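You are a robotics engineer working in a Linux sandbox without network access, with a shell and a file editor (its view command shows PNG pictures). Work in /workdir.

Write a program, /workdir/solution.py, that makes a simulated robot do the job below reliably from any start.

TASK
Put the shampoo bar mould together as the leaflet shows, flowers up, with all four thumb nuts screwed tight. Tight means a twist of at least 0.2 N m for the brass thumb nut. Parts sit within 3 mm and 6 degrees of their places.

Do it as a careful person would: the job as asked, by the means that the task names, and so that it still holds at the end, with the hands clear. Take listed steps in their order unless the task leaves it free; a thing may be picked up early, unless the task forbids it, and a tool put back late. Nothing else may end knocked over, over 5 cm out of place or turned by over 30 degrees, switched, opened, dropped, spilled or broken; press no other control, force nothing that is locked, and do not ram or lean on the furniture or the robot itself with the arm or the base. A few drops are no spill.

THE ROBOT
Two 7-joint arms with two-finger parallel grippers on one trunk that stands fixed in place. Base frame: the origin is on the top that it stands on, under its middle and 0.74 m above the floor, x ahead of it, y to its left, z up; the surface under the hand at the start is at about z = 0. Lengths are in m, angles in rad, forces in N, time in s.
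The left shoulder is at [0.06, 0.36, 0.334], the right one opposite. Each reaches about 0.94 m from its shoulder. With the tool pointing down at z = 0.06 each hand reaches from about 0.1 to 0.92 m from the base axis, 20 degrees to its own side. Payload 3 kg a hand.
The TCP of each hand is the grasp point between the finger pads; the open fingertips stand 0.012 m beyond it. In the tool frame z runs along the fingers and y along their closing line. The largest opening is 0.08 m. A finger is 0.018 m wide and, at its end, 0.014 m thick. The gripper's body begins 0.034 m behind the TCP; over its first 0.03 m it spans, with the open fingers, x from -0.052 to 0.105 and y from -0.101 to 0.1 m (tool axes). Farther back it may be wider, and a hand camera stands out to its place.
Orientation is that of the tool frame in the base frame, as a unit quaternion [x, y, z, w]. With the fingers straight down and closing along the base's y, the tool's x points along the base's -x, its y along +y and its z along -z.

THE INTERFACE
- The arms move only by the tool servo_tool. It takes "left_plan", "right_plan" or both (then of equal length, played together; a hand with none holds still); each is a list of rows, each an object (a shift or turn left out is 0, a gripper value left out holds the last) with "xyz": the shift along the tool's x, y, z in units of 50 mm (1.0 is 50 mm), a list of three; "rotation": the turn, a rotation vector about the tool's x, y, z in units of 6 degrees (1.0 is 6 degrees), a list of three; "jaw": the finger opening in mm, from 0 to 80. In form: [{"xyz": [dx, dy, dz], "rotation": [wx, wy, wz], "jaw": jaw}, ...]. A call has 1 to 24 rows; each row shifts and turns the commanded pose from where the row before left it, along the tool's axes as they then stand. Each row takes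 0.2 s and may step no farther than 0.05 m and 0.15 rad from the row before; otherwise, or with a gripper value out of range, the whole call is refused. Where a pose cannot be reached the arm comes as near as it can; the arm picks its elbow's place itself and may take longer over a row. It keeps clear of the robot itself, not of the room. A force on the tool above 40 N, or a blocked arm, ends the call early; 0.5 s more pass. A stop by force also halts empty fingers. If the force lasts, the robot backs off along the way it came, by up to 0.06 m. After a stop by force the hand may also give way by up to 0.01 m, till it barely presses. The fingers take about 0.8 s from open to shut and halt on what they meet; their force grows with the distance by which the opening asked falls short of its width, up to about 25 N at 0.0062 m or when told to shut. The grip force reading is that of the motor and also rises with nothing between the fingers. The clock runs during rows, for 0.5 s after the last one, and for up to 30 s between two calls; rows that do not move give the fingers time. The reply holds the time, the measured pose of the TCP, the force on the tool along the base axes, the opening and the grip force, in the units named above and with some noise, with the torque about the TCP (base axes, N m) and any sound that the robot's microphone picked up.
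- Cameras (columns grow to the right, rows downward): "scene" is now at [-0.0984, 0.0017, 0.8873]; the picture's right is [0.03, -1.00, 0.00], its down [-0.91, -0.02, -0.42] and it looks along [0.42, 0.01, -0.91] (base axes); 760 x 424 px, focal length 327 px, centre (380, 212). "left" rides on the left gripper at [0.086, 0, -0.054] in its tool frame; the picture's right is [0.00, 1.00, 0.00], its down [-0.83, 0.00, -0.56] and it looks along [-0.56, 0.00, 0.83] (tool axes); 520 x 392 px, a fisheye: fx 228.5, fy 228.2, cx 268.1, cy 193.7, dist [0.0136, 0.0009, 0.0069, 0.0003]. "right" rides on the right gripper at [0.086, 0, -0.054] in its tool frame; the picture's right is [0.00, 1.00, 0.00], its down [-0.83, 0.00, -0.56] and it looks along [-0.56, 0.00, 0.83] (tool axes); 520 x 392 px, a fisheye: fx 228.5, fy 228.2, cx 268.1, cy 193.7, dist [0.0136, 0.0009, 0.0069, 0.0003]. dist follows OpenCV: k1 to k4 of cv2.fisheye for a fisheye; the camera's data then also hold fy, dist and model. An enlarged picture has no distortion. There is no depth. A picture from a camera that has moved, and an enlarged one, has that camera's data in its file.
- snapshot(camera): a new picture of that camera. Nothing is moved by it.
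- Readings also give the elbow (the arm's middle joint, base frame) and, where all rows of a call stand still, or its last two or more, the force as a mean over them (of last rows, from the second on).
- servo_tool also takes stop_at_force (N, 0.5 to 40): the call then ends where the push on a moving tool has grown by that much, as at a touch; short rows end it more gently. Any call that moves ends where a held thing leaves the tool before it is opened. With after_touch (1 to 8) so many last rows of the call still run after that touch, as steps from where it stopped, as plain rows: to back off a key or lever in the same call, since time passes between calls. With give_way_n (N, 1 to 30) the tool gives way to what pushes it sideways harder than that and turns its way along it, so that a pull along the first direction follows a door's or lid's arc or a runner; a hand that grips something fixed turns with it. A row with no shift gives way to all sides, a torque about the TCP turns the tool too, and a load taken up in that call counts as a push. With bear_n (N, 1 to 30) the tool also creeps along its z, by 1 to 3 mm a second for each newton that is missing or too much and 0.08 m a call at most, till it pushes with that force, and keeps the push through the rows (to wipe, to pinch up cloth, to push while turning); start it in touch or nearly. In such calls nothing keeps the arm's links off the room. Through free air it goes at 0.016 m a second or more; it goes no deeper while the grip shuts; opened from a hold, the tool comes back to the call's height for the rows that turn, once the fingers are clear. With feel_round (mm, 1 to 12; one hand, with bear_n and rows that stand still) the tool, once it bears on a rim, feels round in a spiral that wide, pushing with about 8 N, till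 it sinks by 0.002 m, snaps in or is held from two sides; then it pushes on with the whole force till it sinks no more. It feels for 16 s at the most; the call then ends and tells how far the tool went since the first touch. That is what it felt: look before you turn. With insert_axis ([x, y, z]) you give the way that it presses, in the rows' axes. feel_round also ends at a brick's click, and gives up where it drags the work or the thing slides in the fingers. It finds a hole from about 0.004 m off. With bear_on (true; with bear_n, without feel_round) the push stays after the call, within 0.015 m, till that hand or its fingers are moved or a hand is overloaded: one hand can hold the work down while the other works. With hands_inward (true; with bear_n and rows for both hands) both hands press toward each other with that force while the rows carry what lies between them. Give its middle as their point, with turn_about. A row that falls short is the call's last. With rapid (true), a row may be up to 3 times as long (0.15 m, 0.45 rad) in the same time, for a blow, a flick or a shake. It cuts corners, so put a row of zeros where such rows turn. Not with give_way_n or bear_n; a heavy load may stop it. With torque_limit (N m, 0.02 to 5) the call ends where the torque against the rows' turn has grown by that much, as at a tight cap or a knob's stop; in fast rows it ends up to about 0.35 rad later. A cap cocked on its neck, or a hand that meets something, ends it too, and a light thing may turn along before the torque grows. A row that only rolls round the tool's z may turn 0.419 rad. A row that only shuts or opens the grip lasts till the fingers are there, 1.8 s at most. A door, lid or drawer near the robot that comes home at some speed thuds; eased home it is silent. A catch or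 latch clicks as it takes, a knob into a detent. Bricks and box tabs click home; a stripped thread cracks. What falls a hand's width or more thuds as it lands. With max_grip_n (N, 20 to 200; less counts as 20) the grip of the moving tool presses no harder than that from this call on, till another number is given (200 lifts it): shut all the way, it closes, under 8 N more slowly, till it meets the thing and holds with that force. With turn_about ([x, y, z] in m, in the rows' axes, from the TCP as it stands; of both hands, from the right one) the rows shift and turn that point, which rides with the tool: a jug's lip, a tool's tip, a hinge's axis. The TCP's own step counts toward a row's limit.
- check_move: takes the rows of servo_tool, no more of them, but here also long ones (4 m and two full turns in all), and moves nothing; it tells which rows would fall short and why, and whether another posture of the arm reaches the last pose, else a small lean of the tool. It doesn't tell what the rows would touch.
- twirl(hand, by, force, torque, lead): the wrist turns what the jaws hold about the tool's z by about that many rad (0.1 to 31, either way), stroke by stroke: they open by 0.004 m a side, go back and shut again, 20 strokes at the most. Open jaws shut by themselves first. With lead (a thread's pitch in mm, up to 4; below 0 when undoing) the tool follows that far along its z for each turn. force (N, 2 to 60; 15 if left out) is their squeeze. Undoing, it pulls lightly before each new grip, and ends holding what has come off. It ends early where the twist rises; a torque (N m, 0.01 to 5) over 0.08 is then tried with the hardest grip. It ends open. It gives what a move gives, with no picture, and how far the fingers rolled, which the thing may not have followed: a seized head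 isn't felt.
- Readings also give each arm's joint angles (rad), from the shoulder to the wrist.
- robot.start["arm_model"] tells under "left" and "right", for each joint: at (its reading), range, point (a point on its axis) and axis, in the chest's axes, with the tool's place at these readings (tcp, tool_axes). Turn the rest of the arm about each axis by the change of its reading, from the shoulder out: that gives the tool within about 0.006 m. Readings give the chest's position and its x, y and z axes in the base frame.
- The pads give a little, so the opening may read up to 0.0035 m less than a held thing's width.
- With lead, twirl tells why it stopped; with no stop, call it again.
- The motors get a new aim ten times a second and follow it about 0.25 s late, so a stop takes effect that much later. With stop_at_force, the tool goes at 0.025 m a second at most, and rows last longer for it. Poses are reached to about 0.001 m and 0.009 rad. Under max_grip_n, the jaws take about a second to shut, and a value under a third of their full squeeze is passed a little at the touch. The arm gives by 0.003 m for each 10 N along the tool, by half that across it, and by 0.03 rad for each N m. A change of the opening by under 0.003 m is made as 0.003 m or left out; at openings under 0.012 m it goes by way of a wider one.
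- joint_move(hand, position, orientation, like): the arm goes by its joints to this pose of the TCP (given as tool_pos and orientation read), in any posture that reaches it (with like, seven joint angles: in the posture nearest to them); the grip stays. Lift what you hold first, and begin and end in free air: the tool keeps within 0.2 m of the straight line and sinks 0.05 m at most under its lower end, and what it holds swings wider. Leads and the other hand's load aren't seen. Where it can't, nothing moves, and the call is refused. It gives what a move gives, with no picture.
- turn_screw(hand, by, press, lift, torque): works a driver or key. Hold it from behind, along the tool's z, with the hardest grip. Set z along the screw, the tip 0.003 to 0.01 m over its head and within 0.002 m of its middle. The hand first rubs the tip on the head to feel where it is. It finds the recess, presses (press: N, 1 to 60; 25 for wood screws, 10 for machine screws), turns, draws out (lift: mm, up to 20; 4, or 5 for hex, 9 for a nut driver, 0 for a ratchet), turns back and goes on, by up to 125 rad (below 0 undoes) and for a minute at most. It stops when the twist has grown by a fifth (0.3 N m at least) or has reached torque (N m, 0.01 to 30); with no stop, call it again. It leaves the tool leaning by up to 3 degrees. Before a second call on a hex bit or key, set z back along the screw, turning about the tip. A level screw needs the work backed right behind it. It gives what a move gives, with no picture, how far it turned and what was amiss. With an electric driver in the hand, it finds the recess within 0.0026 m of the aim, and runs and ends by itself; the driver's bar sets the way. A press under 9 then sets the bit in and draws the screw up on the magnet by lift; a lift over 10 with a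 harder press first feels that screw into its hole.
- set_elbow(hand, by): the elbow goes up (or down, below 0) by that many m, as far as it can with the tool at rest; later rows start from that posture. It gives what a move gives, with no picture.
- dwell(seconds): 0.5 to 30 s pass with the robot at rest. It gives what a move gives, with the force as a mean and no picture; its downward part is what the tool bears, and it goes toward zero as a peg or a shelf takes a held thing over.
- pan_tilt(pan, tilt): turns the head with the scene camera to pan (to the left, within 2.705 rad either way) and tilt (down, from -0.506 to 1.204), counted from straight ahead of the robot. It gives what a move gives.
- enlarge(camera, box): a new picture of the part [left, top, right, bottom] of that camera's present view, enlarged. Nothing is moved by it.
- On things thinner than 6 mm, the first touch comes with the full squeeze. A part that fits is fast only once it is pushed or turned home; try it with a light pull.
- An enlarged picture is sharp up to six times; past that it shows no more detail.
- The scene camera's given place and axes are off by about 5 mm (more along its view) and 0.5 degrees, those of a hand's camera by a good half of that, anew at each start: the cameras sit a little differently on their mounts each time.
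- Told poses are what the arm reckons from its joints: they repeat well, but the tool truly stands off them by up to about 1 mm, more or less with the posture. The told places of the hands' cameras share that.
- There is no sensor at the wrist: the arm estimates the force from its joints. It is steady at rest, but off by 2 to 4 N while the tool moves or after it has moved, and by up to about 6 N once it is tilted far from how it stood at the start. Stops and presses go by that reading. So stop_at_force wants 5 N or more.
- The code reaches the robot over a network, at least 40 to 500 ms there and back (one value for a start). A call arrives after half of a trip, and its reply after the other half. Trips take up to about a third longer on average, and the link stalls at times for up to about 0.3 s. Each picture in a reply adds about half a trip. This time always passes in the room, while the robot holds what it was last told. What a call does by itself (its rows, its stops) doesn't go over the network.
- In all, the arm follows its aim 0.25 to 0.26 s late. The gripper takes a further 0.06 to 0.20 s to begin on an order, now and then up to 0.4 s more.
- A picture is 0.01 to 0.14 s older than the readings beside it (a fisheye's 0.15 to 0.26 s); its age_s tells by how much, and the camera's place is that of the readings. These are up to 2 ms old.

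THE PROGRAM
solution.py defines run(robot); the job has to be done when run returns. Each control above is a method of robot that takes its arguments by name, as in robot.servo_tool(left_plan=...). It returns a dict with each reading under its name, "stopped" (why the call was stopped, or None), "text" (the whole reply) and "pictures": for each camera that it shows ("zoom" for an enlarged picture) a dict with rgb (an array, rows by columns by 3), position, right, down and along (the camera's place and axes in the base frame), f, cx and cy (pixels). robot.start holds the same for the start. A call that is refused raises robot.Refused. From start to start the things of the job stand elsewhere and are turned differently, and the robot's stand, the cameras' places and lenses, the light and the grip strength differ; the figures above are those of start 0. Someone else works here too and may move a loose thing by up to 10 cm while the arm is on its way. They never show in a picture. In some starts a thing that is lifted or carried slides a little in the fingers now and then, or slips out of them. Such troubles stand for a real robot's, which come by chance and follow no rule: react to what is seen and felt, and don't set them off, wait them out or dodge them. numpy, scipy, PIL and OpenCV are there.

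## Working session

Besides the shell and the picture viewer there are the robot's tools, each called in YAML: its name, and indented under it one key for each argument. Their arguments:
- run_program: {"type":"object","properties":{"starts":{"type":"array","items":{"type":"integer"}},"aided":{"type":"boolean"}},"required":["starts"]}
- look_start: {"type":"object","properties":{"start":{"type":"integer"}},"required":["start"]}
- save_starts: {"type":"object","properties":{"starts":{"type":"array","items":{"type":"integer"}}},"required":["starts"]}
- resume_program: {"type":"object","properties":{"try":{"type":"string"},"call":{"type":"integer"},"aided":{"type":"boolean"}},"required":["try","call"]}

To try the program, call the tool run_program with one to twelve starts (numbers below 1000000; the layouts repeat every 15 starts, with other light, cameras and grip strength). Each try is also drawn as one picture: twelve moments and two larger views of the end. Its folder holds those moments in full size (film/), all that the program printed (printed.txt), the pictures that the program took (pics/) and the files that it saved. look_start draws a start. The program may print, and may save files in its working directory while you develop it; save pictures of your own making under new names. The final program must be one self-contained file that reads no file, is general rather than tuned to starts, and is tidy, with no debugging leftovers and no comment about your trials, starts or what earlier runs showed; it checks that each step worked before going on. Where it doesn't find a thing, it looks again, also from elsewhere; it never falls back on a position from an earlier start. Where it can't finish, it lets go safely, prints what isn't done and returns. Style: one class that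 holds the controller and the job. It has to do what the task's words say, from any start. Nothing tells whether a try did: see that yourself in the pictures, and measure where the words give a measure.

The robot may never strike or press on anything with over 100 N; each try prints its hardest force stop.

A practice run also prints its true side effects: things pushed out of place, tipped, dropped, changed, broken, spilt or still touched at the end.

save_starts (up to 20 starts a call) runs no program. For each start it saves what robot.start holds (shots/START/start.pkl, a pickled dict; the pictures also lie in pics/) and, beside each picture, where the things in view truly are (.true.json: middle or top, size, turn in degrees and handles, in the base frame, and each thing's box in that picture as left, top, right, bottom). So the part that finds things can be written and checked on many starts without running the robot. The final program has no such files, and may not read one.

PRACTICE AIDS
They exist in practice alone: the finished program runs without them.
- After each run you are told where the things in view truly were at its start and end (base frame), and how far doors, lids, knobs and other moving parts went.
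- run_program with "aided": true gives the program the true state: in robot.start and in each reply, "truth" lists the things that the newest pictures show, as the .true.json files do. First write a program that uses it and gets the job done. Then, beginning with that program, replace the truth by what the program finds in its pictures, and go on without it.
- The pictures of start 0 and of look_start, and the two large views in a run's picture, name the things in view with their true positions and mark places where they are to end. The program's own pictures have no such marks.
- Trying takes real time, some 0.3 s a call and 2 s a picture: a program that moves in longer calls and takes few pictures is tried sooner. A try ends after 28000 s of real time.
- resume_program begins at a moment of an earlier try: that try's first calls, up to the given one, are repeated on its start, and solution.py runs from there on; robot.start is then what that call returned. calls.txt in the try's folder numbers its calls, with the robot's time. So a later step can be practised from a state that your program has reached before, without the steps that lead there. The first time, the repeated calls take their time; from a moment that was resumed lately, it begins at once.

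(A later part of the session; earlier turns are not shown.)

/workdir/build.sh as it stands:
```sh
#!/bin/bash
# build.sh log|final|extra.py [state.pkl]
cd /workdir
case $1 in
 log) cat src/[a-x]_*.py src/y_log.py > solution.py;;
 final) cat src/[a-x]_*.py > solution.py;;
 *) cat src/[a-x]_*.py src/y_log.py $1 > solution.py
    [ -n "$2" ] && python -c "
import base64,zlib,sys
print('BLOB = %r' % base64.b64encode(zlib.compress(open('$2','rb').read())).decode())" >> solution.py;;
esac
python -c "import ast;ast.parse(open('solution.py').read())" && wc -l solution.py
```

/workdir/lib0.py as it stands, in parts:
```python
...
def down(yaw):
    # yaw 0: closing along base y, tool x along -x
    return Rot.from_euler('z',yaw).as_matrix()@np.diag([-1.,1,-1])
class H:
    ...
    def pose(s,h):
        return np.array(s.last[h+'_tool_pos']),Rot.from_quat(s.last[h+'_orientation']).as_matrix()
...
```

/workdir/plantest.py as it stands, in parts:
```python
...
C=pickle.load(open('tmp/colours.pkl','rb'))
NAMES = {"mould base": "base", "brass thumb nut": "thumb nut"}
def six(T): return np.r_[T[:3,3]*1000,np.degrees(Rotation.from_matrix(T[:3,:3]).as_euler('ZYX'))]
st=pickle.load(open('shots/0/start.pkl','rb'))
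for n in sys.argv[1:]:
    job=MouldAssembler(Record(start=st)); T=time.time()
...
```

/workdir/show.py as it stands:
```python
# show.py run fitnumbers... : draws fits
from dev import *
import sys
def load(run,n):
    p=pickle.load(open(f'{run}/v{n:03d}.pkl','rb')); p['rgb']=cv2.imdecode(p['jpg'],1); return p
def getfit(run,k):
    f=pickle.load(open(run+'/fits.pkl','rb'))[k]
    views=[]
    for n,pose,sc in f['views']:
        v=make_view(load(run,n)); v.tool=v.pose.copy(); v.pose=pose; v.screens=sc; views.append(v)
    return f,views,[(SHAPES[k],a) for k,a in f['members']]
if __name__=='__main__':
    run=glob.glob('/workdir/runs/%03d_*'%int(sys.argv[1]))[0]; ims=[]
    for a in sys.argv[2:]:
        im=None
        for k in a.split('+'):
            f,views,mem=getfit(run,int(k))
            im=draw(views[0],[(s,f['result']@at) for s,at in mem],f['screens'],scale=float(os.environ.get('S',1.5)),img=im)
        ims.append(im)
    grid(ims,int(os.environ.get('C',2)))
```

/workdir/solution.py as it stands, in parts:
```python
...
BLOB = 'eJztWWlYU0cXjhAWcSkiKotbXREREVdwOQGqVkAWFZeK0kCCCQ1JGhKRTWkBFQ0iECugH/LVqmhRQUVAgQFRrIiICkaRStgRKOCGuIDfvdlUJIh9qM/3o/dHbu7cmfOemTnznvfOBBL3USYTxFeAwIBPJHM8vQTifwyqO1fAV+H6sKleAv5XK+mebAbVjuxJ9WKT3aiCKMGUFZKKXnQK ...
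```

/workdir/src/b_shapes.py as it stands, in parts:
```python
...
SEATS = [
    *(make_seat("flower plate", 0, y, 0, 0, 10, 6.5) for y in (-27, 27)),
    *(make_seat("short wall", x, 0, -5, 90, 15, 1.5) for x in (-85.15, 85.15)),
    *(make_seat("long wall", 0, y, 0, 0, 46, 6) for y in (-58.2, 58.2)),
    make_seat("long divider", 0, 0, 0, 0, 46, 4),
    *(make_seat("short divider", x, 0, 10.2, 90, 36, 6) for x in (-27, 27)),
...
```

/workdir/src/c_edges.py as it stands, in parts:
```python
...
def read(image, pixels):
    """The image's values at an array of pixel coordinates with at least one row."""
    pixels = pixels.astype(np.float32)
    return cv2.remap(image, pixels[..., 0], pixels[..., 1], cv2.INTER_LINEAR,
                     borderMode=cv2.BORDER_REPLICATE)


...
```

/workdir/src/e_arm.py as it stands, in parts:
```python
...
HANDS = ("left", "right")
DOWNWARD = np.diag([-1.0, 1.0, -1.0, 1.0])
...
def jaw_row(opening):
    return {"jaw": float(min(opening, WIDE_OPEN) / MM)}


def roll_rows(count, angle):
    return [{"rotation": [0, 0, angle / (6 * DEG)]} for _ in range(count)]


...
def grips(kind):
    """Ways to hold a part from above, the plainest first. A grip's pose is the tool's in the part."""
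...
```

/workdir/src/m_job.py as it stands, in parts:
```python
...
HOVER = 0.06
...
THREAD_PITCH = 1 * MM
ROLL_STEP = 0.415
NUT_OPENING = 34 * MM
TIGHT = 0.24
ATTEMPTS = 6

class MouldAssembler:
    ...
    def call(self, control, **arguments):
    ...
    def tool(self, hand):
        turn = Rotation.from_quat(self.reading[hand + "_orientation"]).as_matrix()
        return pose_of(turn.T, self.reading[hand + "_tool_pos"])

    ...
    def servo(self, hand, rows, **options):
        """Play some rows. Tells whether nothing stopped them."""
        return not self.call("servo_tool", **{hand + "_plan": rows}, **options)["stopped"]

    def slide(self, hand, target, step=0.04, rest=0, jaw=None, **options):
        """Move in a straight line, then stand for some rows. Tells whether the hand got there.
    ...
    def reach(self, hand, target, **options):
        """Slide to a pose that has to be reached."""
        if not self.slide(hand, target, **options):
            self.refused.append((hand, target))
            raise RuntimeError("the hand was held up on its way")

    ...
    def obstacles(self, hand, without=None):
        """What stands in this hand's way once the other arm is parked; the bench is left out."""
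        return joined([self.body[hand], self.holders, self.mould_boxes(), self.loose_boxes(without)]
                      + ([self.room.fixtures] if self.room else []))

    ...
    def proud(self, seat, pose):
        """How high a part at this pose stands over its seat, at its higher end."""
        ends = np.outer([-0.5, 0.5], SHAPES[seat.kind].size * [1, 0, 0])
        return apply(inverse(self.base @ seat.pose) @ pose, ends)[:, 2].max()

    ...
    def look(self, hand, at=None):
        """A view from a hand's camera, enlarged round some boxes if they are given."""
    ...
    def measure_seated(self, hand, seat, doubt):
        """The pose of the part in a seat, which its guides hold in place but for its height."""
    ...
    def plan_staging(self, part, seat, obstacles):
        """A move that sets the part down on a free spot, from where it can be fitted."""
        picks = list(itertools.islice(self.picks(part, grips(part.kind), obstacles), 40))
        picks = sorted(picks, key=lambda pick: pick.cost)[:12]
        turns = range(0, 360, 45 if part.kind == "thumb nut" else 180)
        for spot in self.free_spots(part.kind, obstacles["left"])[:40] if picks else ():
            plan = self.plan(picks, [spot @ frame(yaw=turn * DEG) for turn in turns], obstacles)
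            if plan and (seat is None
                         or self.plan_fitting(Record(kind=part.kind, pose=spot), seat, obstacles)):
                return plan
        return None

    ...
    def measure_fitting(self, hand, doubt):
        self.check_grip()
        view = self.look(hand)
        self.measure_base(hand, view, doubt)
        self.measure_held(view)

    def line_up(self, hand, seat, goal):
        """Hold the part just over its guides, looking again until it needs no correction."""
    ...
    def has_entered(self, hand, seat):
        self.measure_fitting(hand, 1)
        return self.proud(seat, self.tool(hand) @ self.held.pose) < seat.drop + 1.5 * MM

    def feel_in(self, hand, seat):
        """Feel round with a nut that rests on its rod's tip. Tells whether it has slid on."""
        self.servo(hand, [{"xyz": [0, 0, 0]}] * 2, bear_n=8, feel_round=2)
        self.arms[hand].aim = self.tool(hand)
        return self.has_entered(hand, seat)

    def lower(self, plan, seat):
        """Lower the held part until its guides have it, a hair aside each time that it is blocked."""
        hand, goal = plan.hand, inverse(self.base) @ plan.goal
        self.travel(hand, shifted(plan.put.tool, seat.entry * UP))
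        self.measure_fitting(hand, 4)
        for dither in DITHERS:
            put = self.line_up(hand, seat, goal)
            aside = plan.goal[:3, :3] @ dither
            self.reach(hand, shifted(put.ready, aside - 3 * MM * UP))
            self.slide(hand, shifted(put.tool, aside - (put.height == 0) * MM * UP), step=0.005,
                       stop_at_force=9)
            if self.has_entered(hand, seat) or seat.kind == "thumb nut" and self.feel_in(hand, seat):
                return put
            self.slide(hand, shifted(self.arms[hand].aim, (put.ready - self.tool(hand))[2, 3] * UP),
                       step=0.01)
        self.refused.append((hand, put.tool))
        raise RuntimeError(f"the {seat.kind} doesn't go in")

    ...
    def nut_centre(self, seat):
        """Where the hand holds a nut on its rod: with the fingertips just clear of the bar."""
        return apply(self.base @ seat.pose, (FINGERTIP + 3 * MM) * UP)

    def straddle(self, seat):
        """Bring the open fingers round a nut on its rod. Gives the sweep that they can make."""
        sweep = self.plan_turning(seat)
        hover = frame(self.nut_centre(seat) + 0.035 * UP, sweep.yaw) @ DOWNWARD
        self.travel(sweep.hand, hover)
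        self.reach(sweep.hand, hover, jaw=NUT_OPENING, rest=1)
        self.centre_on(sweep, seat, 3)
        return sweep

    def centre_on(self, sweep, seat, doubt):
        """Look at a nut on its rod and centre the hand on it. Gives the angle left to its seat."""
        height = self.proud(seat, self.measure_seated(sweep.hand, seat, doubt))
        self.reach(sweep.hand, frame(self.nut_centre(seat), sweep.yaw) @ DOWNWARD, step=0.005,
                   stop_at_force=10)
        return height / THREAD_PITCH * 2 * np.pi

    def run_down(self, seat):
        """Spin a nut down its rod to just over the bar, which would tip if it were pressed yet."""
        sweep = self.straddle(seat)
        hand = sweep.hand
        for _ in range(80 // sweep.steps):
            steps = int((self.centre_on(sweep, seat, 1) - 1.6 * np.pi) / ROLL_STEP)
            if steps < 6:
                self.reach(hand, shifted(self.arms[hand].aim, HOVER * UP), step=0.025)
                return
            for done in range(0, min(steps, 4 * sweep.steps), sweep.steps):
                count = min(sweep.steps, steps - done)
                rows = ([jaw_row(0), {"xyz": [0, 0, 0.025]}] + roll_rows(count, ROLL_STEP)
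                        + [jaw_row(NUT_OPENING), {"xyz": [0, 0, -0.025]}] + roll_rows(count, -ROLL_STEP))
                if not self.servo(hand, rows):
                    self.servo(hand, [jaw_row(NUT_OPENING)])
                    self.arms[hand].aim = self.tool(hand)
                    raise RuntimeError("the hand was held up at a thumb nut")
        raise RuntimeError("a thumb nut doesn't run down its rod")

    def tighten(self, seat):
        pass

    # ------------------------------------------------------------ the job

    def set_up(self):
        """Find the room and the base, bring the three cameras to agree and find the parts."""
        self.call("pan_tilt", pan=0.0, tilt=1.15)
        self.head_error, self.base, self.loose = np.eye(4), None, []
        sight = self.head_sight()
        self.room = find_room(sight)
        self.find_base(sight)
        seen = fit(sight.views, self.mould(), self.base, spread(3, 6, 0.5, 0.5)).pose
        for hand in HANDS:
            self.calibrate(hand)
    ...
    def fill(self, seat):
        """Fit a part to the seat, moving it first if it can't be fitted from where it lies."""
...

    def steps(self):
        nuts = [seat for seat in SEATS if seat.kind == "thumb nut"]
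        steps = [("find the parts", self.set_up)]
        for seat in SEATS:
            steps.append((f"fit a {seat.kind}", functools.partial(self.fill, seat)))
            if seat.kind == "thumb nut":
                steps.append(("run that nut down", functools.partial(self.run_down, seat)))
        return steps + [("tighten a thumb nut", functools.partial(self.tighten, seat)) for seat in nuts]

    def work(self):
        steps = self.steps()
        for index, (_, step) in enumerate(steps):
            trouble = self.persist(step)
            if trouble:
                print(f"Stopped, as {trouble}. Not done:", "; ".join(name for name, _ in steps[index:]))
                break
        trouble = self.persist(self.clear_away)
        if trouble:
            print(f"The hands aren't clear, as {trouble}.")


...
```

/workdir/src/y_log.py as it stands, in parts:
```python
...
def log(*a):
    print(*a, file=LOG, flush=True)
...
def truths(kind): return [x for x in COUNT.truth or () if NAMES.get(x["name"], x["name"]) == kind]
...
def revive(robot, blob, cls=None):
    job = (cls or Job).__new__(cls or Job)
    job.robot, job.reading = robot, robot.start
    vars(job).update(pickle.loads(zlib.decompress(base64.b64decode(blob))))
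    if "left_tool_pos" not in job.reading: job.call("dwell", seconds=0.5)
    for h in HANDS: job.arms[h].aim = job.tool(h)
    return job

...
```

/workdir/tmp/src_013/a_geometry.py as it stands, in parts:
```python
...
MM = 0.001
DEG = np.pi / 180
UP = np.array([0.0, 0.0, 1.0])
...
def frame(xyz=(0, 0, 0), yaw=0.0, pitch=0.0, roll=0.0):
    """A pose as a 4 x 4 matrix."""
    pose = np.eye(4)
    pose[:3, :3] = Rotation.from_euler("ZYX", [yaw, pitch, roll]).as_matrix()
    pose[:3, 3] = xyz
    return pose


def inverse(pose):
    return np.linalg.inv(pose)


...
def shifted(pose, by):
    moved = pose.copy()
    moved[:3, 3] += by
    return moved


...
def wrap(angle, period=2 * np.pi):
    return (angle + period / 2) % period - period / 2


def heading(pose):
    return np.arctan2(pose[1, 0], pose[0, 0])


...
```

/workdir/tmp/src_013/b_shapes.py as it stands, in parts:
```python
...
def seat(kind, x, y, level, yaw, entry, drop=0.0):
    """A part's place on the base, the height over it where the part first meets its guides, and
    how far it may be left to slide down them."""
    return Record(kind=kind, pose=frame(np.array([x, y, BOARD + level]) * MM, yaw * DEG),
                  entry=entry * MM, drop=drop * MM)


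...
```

```bash
cd /workdir && cat > t27.py <<'EOF'
exec(open('plantest.py').read().split("    out=[]")[0].replace("sys.argv[1:]","['113']"))
job.fitted=14
job.loose=[p for p in job.loose if p.kind=='thumb nut' and p.pose[1,3]<-0.36]
part=job.loose[0]
for w in (None,'left','right'):
    job.working=w
    around={h:job.obstacles(h,part) for h in HANDS}
    print(w,bool(job.plan_staging(part,SEATS[14],around)))
picks = list(itertools.islice(job.picks(part, grips(part.kind), around), 40))
picks = sorted(picks, key=lambda pick: pick.cost)[:12]
for p in picks: print(p.hand,six(p.grip.pose@DOWNWARD),p.grip.roll/DEG,round(p.cost,1),round(p.grip.cost,1))
EOF
python t27.py 2>&1 | head -120
```

```text
113 missing ['thumb nut'] err 6.1 6.0s
None False
left False
right False
left [   7.35    4.24   17.35 -150.    -45.      0.  ] 0.0 11.6 7.5
left [   5.96    3.44   17.49 -150.    -35.      0.  ] 0.0 12.2 5.8
left [   6.65    1.78   17.49 -165.    -35.      0.  ] 0.0 12.2 5.8
left [   8.2     2.2    17.35 -165.    -45.      0.  ] 0.0 12.8 7.5
left [   7.35    4.24   19.85 -150.    -45.      0.  ] 0.0 13.1 9.0
left [   6.      6.     17.35 -135.    -45.      0.  ] 9.0 13.5 9.8
left [   5.96    3.44   19.99 -150.    -35.      0.  ] 0.0 13.7 7.3
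left [   6.65    1.78   19.99 -165.    -35.      0.  ] 0.0 13.9 7.3
left [   8.2     2.2    17.35 -165.    -45.      0.  ] -9.0 13.9 9.8
left [  8.49  -0.    19.85 180.   -45.     0.  ] 0.0 14.0 9.0
left [   4.87    4.87   17.49 -135.    -35.      0.  ] 9.0 14.2 8.1
left [   6.65    1.78   17.49 -165.    -35.      0.  ] -9.0 14.2 8.1
```

```bash
cd /workdir && python - <<'EOF'
s=open('src/m_job.py').read()
s=s.replace('''        picks = list(itertools.islice(self.picks(part, grips(part.kind), obstacles), 40))
        picks = sorted(picks, key=lambda pick: pick.cost)[:12]
''','''        picks = sorted(itertools.islice(self.picks(part, grips(part.kind), obstacles), 48),
                       key=lambda pick: pick.cost)
        picks = picks[:8] + picks[8::4]
''')
a=s.index("    def feel_in(self"); b=s.index("    def lower(self")
s=s[:a]+'''    def rock_in(self, hand, seat):
        """Rock a nut that rests on its rod's tip under a light push. Tells whether it has slid on."""
        self.servo(hand, (roll_rows(2, 0.15) + roll_rows(2, -0.15)) * 3, bear_n=10)
        self.arms[hand].aim = self.tool(hand)
        return self.has_entered(hand, seat)

'''+s[b:]
s=s.replace("self.feel_in(hand, seat)","self.rock_in(hand, seat)")
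a=s.index("    def centre_on(self"); b=s.index("    # ------------------------------------------------------------ the job")
s=s[:a]+'''    def centre_on(self, sweep, seat, doubt):
        """Look at a nut on its rod and centre the hand on it. Gives its height over its seat."""
        height = self.proud(seat, self.measure_seated(sweep.hand, seat, doubt))
        self.reach(sweep.hand, frame(self.nut_centre(seat), sweep.yaw) @ DOWNWARD, step=0.005,
                   stop_at_force=10)
        return height

    def run_down(self, sweep, seat):
        """Spin a nut down its rod to just over the bar."""
        for _ in range(80 // sweep.steps):
            steps = int((self.centre_on(sweep, seat, 1) - SLACK) / THREAD_PITCH * 2 * np.pi / ROLL_STEP)
            if steps < 6:
                return
            for done in range(0, min(steps, 4 * sweep.steps), sweep.steps):
                count = min(sweep.steps, steps - done)
                rows = ([jaw_row(0), {"xyz": [0, 0, 0.025]}] + roll_rows(count, ROLL_STEP)
                        + [jaw_row(NUT_OPENING), {"xyz": [0, 0, -0.025]}] + roll_rows(count, -ROLL_STEP))
                if not self.servo(sweep.hand, rows):
                    self.let_go(sweep.hand)
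                    raise RuntimeError("the hand was held up at a thumb nut")
        raise RuntimeError("a thumb nut doesn't run down its rod")

    def let_go(self, hand):
        self.servo(hand, [jaw_row(NUT_OPENING)])
        self.arms[hand].aim = self.tool(hand)

    def meets_twist(self, sweep):
        """Give a nut one slow stroke. Tells whether the twist asked for ended it."""
        hand, start = sweep.hand, self.arms[sweep.hand].aim
        self.servo(hand, [jaw_row(0)])
        free = self.servo(hand, roll_rows(2 * sweep.steps, ROLL_STEP / 2), torque_limit=TIGHT)
        self.let_go(hand)
        rolled = wrap(heading(start) - heading(self.tool(hand)) - 2) + 2
        count = int(abs(rolled) / ROLL_STEP) + 1
        self.servo(hand, roll_rows(count, -rolled / count))
        self.arms[hand].aim = self.tool(hand)
        self.reach(hand, start, stop_at_force=10)
        return not free

    def tighten(self, sweep, seat):
        """Turn a nut on until it lies on the bar and has met the twist three times running."""
        met = 0
        for _ in range(60 // sweep.steps + 4):
            met = met + 1 if self.meets_twist(sweep) else 0
            if met >= 3 and self.centre_on(sweep, seat, 1) < SLACK:
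                return
        raise RuntimeError("a thumb nut doesn't get tight")

    def screw(self, seat, tight):
        sweep = self.straddle(seat)
        self.run_down(sweep, seat)
        if tight:
            self.tighten(sweep, seat)
        self.reach(sweep.hand, shifted(self.arms[sweep.hand].aim, HOVER * UP), step=0.025)

'''+s[b:]
a=s.index("    def steps(self):"); b=s.index("    def work(self):")
s=s[:a]+'''    def steps(self):
        """The leaflet's steps. A bar would tip if one nut pressed it before the other is down."""
        def fitting(seat):
            return f"fit a {seat.kind}", functools.partial(self.fill, seat)

        def screwing(seat, tight):
            return f"{'tighten' if tight else 'run down'} a thumb nut", functools.partial(self.screw, seat, tight)

        steps = [("find the parts", self.set_up)] + [fitting(seat) for seat in SEATS[:-4]]
        for first, second in (SEATS[-4:-2], SEATS[-2:]):
            steps += [fitting(first), screwing(first, False), fitting(second), screwing(second, True),
                      screwing(first, True)]
        return steps

'''+s[b:]
s=s.replace("TIGHT = 0.24\n","SLACK = 0.8 * MM\nTIGHT = 0.24\n")
s=s.replace('''        self.reach(sweep.hand, hover, jaw=NUT_OPENING, rest=1)
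        self.centre_on(sweep, seat, 3)
''','''        self.reach(sweep.hand, hover, jaw=NUT_OPENING, rest=1)
        self.centre_on(sweep, seat, 3)
''')
open('src/m_job.py','w').write(s)
EOF
python plantest.py 113 109 119 114 | cut -c1-330; grep -n "hardest\|stops so\|stopped in" -r runs/016_start0/*.txt | head -5; ls runs/016_start0 | head -20; head -c 1500 runs/016_start0/calls.txt
```

```text
113 missing ['thumb nut'] err 6.1 5.3s
113 ro14:5.0 l:11.4 l:2.0 l:1.7 l:1.7 l:0.4 lr-9:8.0 lo-27:2.6 lo-27:3.2 l:2.2 l:2.2 l:0.7 Tl10 l:3.1 Tl10 l:4.5 Tl10 STAGE[ 202. -377.]->[437. 209.]lp-35r9:18.4 l:0.1 Tl10 16.6s worst 2.4
109 missing [] err 2.7 5.0s
109 lo14:7.1 lo-42:10.7 l:3.0 lo14:2.8 l:1.9 l:0.3 lo-14r-6:7.6 lo-27:2.6 lo27:2.6 l:2.5 lo27:4.0 l:0.0 Tl10 STAGE[  58. -233.]->[358. 271.]lp-25:11.7 l:0.6 Tl10 STAGE[ 199. -170.]->[358. 271.]lp15:3.3 r:1.5 Tr10 STAGE[71. 43.]->[358. 271.]lp15:9.9 l:0.7 Tl10 20.1s worst 3.9
119 missing [] err 1.8 7.9s
119 r:4.2 l:12.2 l:2.2 l:0.6 STAGE[357. 307.]->[398. 391.]ro-110:18.7 lo27:3.6 ro-27:6.1 ro27r6:7.6 ro27:3.7 ro-27:3.0 l:3.7 STAGE[417. 515.]->[358. -89.]lo-14:1.4 l:2.5 l:0.1 Tl10 l:0.6 Tl10 STAGE[ 201. -153.]->[318. -49.]lp-15:2.8 r:1.5 Tr10 l:2.5 Tl10 24.6s worst 4.1
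114 missing [] err 1.3 6.9s
114 l:5.4 l:10.7 lo14:3.1 lo14:1.0 STAGE[401. 299.]->[ 238. -170.]lo102:6.9 l:0.0 l:0.5 lo14r-6:6.8 lo-27:2.6 lo27:2.6 lo-27:3.8 l:2.8 l:0.8 Tl10 r:2.6 Tr10 l:4.7 Tl10 STAGE[  63. -120.]->[358. -50.]lp35:6.8 l:0.0 Tl10 27.7s worst 5.0
runs/016_start0/log.txt:15:  9 467.8s servo r [421.7 155.2 110.5  66.3  -0.8   0.3] w 24.6 F [-0.5 -1.7  2. ] T [0.2, 0.01, 0.04] {'stop_at_force': 9} STOP stopped in row 4 (right hand): the force on the tool changed by as much as was asked; the commanded pose now l
runs/016_start0/log.txt:19:  11 474.4s servo r [421.6 153.7 110.4  66.   -1.3  -0.1] w 24.2 F [-1.5 -1.   1.2] T [0.02, -0.08, -0.06] {'bear_n': 8, 'feel_round': 2} STOP stopped in row 2 (right hand): it sank and bears again, or is held from two sides; the commanded pose is now t
runs/016_start0/log.txt:30:  17 480.3s servo r [421.8 153.8 110.7  66.5  -0.7   0.2] w 24.2 F [-0.6 -1.8  1.4] T [0.21, 0.09, 0.12] {'stop_at_force': 9} STOP stopped in row 4 (right hand): the force on the tool changed by as much as was asked; the commanded pose now l
runs/016_start0/log.txt:34:  19 485.5s servo r [421.1 152.6 110.7  66.4  -1.4  -0.1] w 24.2 F [ 0.2 -0.1  1.5] T [0.1, 0.06, 0.03] {'bear_n': 8, 'feel_round': 2} STOP stopped in row 2 (right hand): it sank and bears again, or is held from two sides; the commanded pose is now t
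runs/016_start0/log.txt:45:  25 491.4s servo r [421.1 153.4 110.4  66.4  -1.    0. ] w 24.2 F [ 0.  -1.6  0.5] T [0.21, 0.03, 0.11] {'stop_at_force': 9} STOP stopped in row 4 (right hand): the force on the tool changed by as much as was asked; the commanded pose now l
calls.txt
film
film.png
fits.pkl
log.txt
pics
printed.txt
solution.py
v001.pkl
v002.pkl
v003.pkl
v004.pkl
v005.pkl
v006.pkl
v007.pkl
v008.pkl
v009.pkl
v010.pkl
v011.pkl
v012.pkl
1 2.1 s joint_move
2 4.2 s joint_move
3 4.5 s snapshot
4 8.7 s joint_move
5 8.9 s enlarge
6 12.2 s joint_move
7 12.4 s enlarge
8 15.7 s joint_move
9 15.9 s enlarge
10 19.0 s joint_move
11 23.1 s joint_move
12 23.4 s enlarge
13 26.7 s joint_move
14 26.9 s enlarge
15 30.2 s joint_move
16 30.5 s enlarge
17 35.9 s joint_move
18 38.4 s servo_tool
19 38.7 s enlarge
20 40.3 s servo_tool
21 42.3 s servo_tool
22 44.0 s servo_tool
23 45.6 s servo_tool
24 46.8 s servo_tool
25 48.2 s servo_tool
26 50.1 s joint_move
27 50.3 s snapshot
28 52.4 s servo_tool
29 52.6 s snapshot
30 53.8 s servo_tool
31 55.5 s servo_tool
32 55.9 s snapshot
33 57.3 s servo_tool
34 58.8 s servo_tool
35 59.1 s snapshot
36 63.5 s servo_tool
37 66.6 s joint_move
38 70.6 s joint_move
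39 72.4 s servo_tool
40 72.6 s enlarge
41 74.3 s servo_tool
42 76.2 s servo_tool
43 78.0 s servo_tool
44 79.6 s servo_tool
45 81.0 s servo_tool
46 82.3 s servo_tool
47 87.2 s joint_move
48 87.5 s snapshot
49 89.5 s servo_tool
50 89.8 s snapshot
51 91.0 s servo_tool
52 92.2 s servo_tool
53 92.4 s snapshot
54 94.3 s servo_tool
55 95.9 s servo_tool
56 96.2 s snapshot
57 99.0 s servo_tool
58 101.6 s joint_move
59 105.3 s joint_move
60 106.8 s servo_tool
61 107.1 s enlarge
62 108.8 s servo_tool
63 110.9 s servo_tool
64 112.2 s servo_tool
65 113.8 s servo_tool
66 115.0 s servo_tool
67 116.4 s servo_tool
68 119.7 s joint_move
69 119.9 s snapshot
70 121.9 s servo_tool
71 122.1 s snapshot
72 123.3 s servo_tool
73 124.8 s servo_tool
74 125.1 s sna
```

```bash
cd /workdir && cat > tmp/nutlog.py <<'EOF'

def tell(job, tag, hand):
    job.look(hand)
    c = job.tool(hand)[:3, 3]
    n = min(truths("thumb nut"), key=lambda x: np.linalg.norm(x["centre"] - c), default=None)
    b = min(truths("clamp bar"), key=lambda x: np.linalg.norm(x["centre"] - c), default=None)
    if n and b: log("##", "%s t %.0f nut %s %s %s bar %s %s base %s" % (tag, job.reading["time"], n["centre"], n["yaw"], n["foot_top_z"], b["tilt"], b["foot_top_z"], [x["yaw"] for x in truths("base")]))

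class NutLogged(Logged):
    twirls = 1
    def meets_twist(self, sweep):
        met = super().meets_twist(sweep)
        tell(self, "met" if met else "free", sweep.hand)
        return met
    def tighten(self, sweep, seat):
        tell(self, "before", sweep.hand)
        super().tighten(sweep, seat)
        hand = sweep.hand
        if self.twirls > 0 and seat in (SEATS[11], SEATS[13]):
            self.twirls -= 1
            self.servo(hand, roll_rows(5, 0.415))
            try:
                self.call("twirl", hand=hand, by=1.5, force=25, torque=0.5, lead=1)
            except RuntimeError: pass
            self.arms[hand].aim = self.tool(hand)
            tell(self, "twirled", hand)
Job = NutLogged
EOF
sed -i 's/seat in (SEATS\[11\], SEATS\[13\])/(seat is SEATS[11] or seat is SEATS[13])/' tmp/nutlog.py
cat tmp/nutlog.py > tmp/x4.py; cat >> tmp/x4.py <<'EOF'
def main(robot):
    job = revive(robot, BLOB)
    def work():
        hand, seat = "right", SEATS[11]
        job.measure_fitting(hand, 2)
        goal = inverse(job.base) @ job.tool(hand) @ job.held.pose
        goal = seat.pose @ frame(yaw=heading(goal))
        def proud():
            return job.proud(seat, job.tool(hand) @ job.held.pose) / MM
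        def off():
            return ((job.tool(hand) @ job.held.pose)[:2, 3] - (job.base @ seat.pose)[:2, 3]) / MM
        for dx, dy in [(0, 0), (1.2, 0), (-1.2, 0), (0, 1.2), (0, -1.2)]:
            put = job.line_up(hand, seat, goal)
            aside = np.array([dx, dy, 0]) * MM
            job.reach(hand, shifted(put.ready, aside - 3 * MM * UP))
            job.slide(hand, shifted(put.tool, aside - MM * UP), step=0.005, stop_at_force=9)
            ok = job.has_entered(hand, seat)
            log("## PUSH", dx, dy, ok, "proud %.1f" % proud(), "off", off())
            if not ok:
                ok = job.rock_in(hand, seat)
                log("##   ROCK", ok, "proud %.1f" % proud(), "off", off())
            job.slide(hand, shifted(job.arms[hand].aim, (put.ready - job.tool(hand))[2, 3] * UP), step=0.01, stop_at_force=15)
        job.fill(seat)
        job.screw(seat, True)
    return job, work
EOF
./build.sh tmp/x4.py tmp/state_013.pkl
```

```text
1791 solution.py
```

resume_program:
  try: "013_start0"
  call: 294
  aided: true

```text
start 0: the program ran to its end; ended at 641 s after 109 calls; force stops 0; side effects: none; picture: runs/017_start0/film.png
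truly, at the start (base frame, m): mould base middle [0.307, 0.104, 0.053], turned 167.0 degrees; flower plate middle [0.428, -0.07, 0.013], turned 0.0 degrees; short wall middle [0.368, 0.372, 0.034], turned 0.0 degrees; long wall middle [0.368, 0.28, 0.031], turned 0.0 degrees; short divider middle [0.428, -0.205, 0.026], turned 0.0 degrees; clamp bar middle [0.458, 0.498, 0.014], turned -18.0 degrees; flower plate middle [0.428, -0.148, 0.013], turned 0.0 degrees; short wall middle [0.368, 0.418, 0.034], turned 0.0 degrees; long wall middle [0.368, 0.326, 0.031], turned 0.0 degrees; short divider middle [0.428, -0.252, 0.026], turned 0.0 degrees; clamp bar middle [0.308, -0.15, 0.014], turned -90.0 degrees; long divider middle [0.493, 0.11, 0.031], turned -90.0 degrees; brass thumb nut middle [0.269, -0.045, 0.015], turned -5.0 degrees; brass thumb nut middle [0.121, -0.136, 0.007], turned 20.0 degrees; brass thumb nut middle [0.24, -0.32, 0.007], turned 108.0 degrees; brass thumb nut middle [0.125, -0.241, 0.007], turned 83.0 degrees
truly, at the end (base frame, m): mould base middle [0.308, 0.105, 0.053], turned 167.0 degrees; flower plate middle [0.314, 0.131, 0.033], turned -13.0 degrees; short wall middle [0.39, 0.085, 0.049], turned -103.0 degrees; long wall middle [0.321, 0.161, 0.051], turned -13.0 degrees; short divider middle [0.334, 0.099, 0.056], turned 77.0 degrees; clamp bar middle [0.211, 0.128, 0.081], turned -103.0 degrees; flower plate middle [0.302, 0.079, 0.033], turned 167.0 degrees; short wall middle [0.225, 0.124, 0.049], turned -103.0 degrees; long wall middle [0.294, 0.048, 0.051], turned 167.0 degrees; short divider middle [0.282, 0.111, 0.056], turned 77.0 degrees; clamp bar middle [0.405, 0.082, 0.084], turned -103.0 degrees; long divider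 middle [0.308, 0.105, 0.051], turned -13.0 degrees; brass thumb nut middle [0.422, 0.156, 0.093], turned -171.0 degrees; brass thumb nut middle [0.121, -0.136, 0.007], turned 20.0 degrees; brass thumb nut middle [0.24, -0.32, 0.007], turned 108.0 degrees; brass thumb nut middle [0.125, -0.241, 0.007], turned 83.0 degrees
fitted 12 calls 109 views 34 time 641.0
```

```bash
cd /workdir; grep -E "##|MISHAP" runs/017_start0/log.txt | cut -c1-200; tail -75 runs/017_start0/log.txt | grep -v "fit#" | cut -c1-230
```

```text
## PUSH 0 0 False proud 9.2 off [0.4 0.6]
##   ROCK False proud 9.2 off [0.6 0.4]
## PUSH 1.2 0 False proud 8.9 off [1.2 1. ]
##   ROCK False proud 9.5 off [1.6 1.2]
## PUSH -1.2 0 False proud 9.1 off [-0.   0.7]
##   ROCK False proud 9.0 off [0.4 1.3]
## PUSH 0 1.2 False proud 9.2 off [0.1 1. ]
##   ROCK False proud 8.5 off [0.5 1.3]
## PUSH 0 -1.2 True proud 6.1 off [ 0. -0.]
## before t 592 nut [0.422, 0.156, 0.094] -41.0 [0.087, 0.101] bar 0 [0.075, 0.087] base [167.0]
## free t 603 nut [0.422, 0.156, 0.094] 82.0 [0.087, 0.101] bar 0 [0.075, 0.087] base [167.0]
## met t 615 nut [0.422, 0.156, 0.093] -140.0 [0.086, 0.1] bar 3 [0.073, 0.095] base [167.0]
## met t 621 nut [0.422, 0.156, 0.093] -145.0 [0.086, 0.1] bar 3 [0.073, 0.095] base [167.0]
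## met t 627 nut [0.422, 0.156, 0.093] -149.0 [0.086, 0.1] bar 3 [0.073, 0.095] base [167.0]
## twirled t 639 nut [0.422, 0.156, 0.093] -171.0 [0.086, 0.1] bar 4 [0.073, 0.096] base [167.0]
  52 520.3s servo r [422.3 153.2 119.4  65.7  -0.8  -0.1] w 24.2 F [-1.7 -0.9  0.8] T [0.21, -0.1, -0.02]  
  54 521.9s servo r [422.4 153.1 117.4  65.7  -0.8  -0.1] w 24.2 F [-1.3  0.   1.6] T [0.16, 0.01, 0.03]  
  55 523.6s servo r [422.6 153.6 106.9  65.7  -0.8  -0.1] w 24.2 F [-1.5 -1.8  2. ] T [0.31, -0.04, -0.01] {'stop_at_force': 9} STOP stopped in row 4 (right hand): the force on the tool changed by as much as was asked; the command
  57 525.8s servo r [422.6 153.6 106.9  65.7  -0.8  -0.1] w 40.3 F [-1.  -1.2  1.7] T [0.28, -0.03, 0.0]  
  58 527.3s servo r [422.2 153.2 167.3  65.7  -0.8  -0.1] w 40.3 F [-1.3 -1.2  0.9] T [0.26, 0.05, -0.2]  
    proud 5.6
  60 529.2s servo r [422.8 153.8 210.1  65.7  -0.8  -0.1] w 40.3 F [0.3 0.4 1.6] T [0.02, 0.03, -0.17]  
  61 533.8s joint r [ 422.8  154.2  210.  -141.4    0.2   -0.2] w 40.3 F [-0.2 -2.4 -0.4] T [0.32, -0.05, -0.09]  
  62 535.1s servo r [ 422.4  153.3  136.8 -141.5    0.2   -0.2] w 34.3 F [ 0.  -1.7  0.3] T [0.25, 0.09, 0.08]  
    proud 6.2
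  64 538.5s servo r [ 422.3  154.4  101.1 -141.5    0.1    0. ] w 34.3 F [-1.5 -0.8  1. ] T [0.22, -0.14, 0.03] {'stop_at_force': 10} 
    proud 5.8
  66 540.2s servo r [ 422.3  154.4  101.4 -141.5    0.2   -0.2] w 34.3 F [-1.3 -0.9  0.8] T [0.23, -0.13, 0.02] {'stop_at_force': 10} 
  67 546.3s servo r [ 422.1  154.5  101.8 -140.8   -0.1    0.1] w 34.1 F [-0.6  0.5  0.6] T [-0.08, -0.11, -0.11]  
  68 552.3s servo r [ 421.9  154.8  101.9 -140.8    0.1    0.3] w 33.9 F [-0.9 -1.3 -0.9] T [0.23, -0.08, -0.09]  
  69 558.5s servo r [ 422.4  154.5  102.2 -141.     0.3   -0.1] w 33.9 F [-1.  -1.  -0.9] T [0.23, -0.11, -0.03]  
  70 564.5s servo r [ 422.2  154.8  101.8 -140.8   -0.     0.1] w 34.1 F [-0.6 -0.9  1.2] T [0.18, 0.02, -0.01]  
    proud 3.4
  72 566.2s servo r [ 421.5  155.4  101.6 -141.4    0.     0. ] w 34.1 F [-0.1 -1.4  0.5] T [0.27, 0.09, -0.04] {'stop_at_force': 10} 
  73 572.4s servo r [ 422.3  155.4  101.4 -141.3    0.1   -0.2] w 34.3 F [-1.4 -0.7  0.5] T [0.14, -0.05, -0.07]  
  74 578.6s servo r [ 422.3  155.6  102.1 -140.8   -0.1   -0. ] w 34.3 F [-0.4 -1.2  0.3] T [0.21, 0.0, -0.01]  
  75 584.5s servo r [ 422.3  155.8  101.6 -140.8    0.1   -0.1] w 34.3 F [ 0.  -0.8 -0.3] T [0.22, 0.12, -0.03]  
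  76 590.1s servo r [ 422.6  155.4  102.  -140.8    0.     0. ] w 34.3 F [ 0.9  0.6 -1.2] T [-0.04, 0.15, 0.04]  
    proud 0.3
  78 591.9s servo r [ 421.9  156.4  102.  -141.4   -0.1   -0. ] w 34.3 F [ 0.3  0.8 -0.5] T [-0.08, 0.04, 0.03] {'stop_at_force': 10} 
## before t 592 nut [0.422, 0.156, 0.094] -41.0 [0.087, 0.101] bar 0 [0.075, 0.087] base [167.0]
  80 593.5s servo r [ 422.3  156.1  102.  -141.5   -0.1   -0. ] w 24.9 F [ 1.1 -0.1  0. ] T [-0.09, 0.0, 0.08]  
  81 598.3s servo r [421.6 155.8 102.  -19.3   0.2   0.2] w 24.6 F [-1.1 -2.5  1.1] T [0.27, -0.18, -0.07] {'torque_limit': 0.24} 
  82 599.5s servo r [421.4 157.  102.5 -19.2   0.    0. ] w 33.7 F [-0.2 -0.6  0.6] T [0.18, 0.01, -0.02]  
  83 602.5s servo r [ 422.2  156.9  102.5 -141.2    0.1    0.3] w 33.7 F [-0.4 -0.2  2.4] T [0.17, -0.05, -0.03]  
  84 603.4s servo r [ 422.1  155.8  101.4 -141.2   -0.3   -0.1] w 33.7 F [ 0.6 -1.2  0.6] T [0.21, 0.03, 0.01] {'stop_at_force': 10} 
## free t 603 nut [0.422, 0.156, 0.094] 82.0 [0.087, 0.101] bar 0 [0.075, 0.087] base [167.0]
  86 605.1s servo r [ 422.   155.7  101.2 -141.5   -0.1   -0.4] w 24.9 F [ 0.6 -1.7  0.4] T [0.35, -0.01, 0.01]  
  87 609.9s servo r [422.3 156.  100.6   1.4   0.5   0.3] w 24.4 F [-1.7 -1.3  0. ] T [0.14, -0.1, -0.04] {'torque_limit': 0.24} STOP stopped in row 19 (right hand): the torque grew by the amount asked; the commanded pose is now t
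  88 611.1s servo r [422.3 156.  100.6   1.4   0.5   0.3] w 34.3 F [-1.8 -1.4  0.2] T [0.2, -0.12, -0.06]  
  89 613.9s servo r [ 422.   156.2  101.  -140.8    0.2   -0.5] w 34.3 F [ 0.1 -1.   1. ] T [0.23, 0.09, -0.09]  
  90 614.9s servo r [ 422.3  155.8  101.8 -141.9   -0.4    0.1] w 34.3 F [ 0.5 -0.6  1.4] T [0.11, 0.07, -0.1] {'stop_at_force': 10} 
## met t 615 nut [0.422, 0.156, 0.093] -140.0 [0.086, 0.1] bar 3 [0.073, 0.095] base [167.0]
  92 616.5s servo r [ 422.2  155.7  101.7 -141.8   -0.4    0.1] w 24.2 F [ 0.9 -0.5  1.3] T [0.14, 0.07, -0.07]  
  93 617.6s servo r [ 422.3  155.7  101.7 -146.    -0.4    0.1] w 24.2 F [ 0.9 -0.2  1. ] T [0.2, 0.13, -0.28] {'torque_limit': 0.24} STOP stopped in row 2 (right hand): the torque grew by the amount asked; the commanded pose is n
  94 619.1s servo r [ 422.3  155.7  101.6 -146.    -0.4    0.1] w 34.3 F [ 0.8 -0.8  1.1] T [0.18, 0.13, -0.22]  
  95 620.1s servo r [ 422.1  155.9  101.6 -141.5   -0.4    0.1] w 34.3 F [1.  0.1 1.4] T [0.09, 0.06, -0.01]  
  96 621.1s servo r [ 422.3  155.8  101.5 -141.1   -0.4    0.1] w 34.3 F [0.6 0.6 0.7] T [0.02, 0.07, 0.0] {'stop_at_force': 10} 
## met t 621 nut [0.422, 0.156, 0.093] -145.0 [0.086, 0.1] bar 3 [0.073, 0.095] base [167.0]
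  98 622.9s servo r [ 422.2  155.8  101.2 -141.1   -0.1   -0.3] w 24.4 F [ 0.5 -0.2  1. ] T [0.01, 0.18, 0.01]  
  99 624.2s servo r [ 422.7  156.2  101.2 -149.1   -0.1   -0.1] w 24.2 F [-2.3 -2.5  0.6] T [0.28, -0.08, -0.14] {'torque_limit': 0.24} STOP stopped in row 3 (right hand): the torque grew by the amount asked; the commanded pose is
  100 625.3s servo r [ 422.7  156.2  101.1 -149.1   -0.1   -0.1] w 34.3 F [-2.  -2.2  0.1] T [0.34, -0.1, -0.08]  
  101 626.3s servo r [ 422.8  156.   101.2 -140.8    0.    -0.1] w 34.3 F [-0.6 -1.5  1.1] T [0.28, 0.0, 0.07]  
  102 627.3s servo r [ 422.3  156.8  101.4 -141.6   -0.1   -0.1] w 34.3 F [-1.1 -0.7  1.2] T [0.17, -0.05, -0.03] {'stop_at_force': 10} 
## met t 627 nut [0.422, 0.156, 0.093] -149.0 [0.086, 0.1] bar 3 [0.073, 0.095] base [167.0]
    proud 0.0
  105 629.4s servo r [ 422.4  156.8  101.5 -141.6    0.    -0.1] w 34.3 F [-0.9 -0.6  1.4] T [0.17, -0.04, -0.03] {'stop_at_force': 10} 
  106 631.2s servo r [422.5 157.2 100.7  98.9  -0.2  -0. ] w 34.3 F [-0.9  0.4 -0.4] T [0.03, -0.05, 0.03]  
  107 639.2s twirl r [423.5 156.2 100.2  13.4   0.1  -0.1] w 38.5 F [-0.1 -0.3  0.1] T [0.17, 0.08, -0.01] {'by': 1.5, 'force': 25, 'torque': 0.5, 'lead': 1} 
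      | fingers rolled: 1.501 / strokes: 2
## twirled t 639 nut [0.422, 0.156, 0.093] -171.0 [0.086, 0.1] bar 4 [0.073, 0.096] base [167.0]
  109 641.0s servo r [423.8 155.6 161.1  13.4   0.1  -0.1] w 38.5 F [ 0.8 -0.5 -0.3] T [0.13, 0.09, -0.03]  
```

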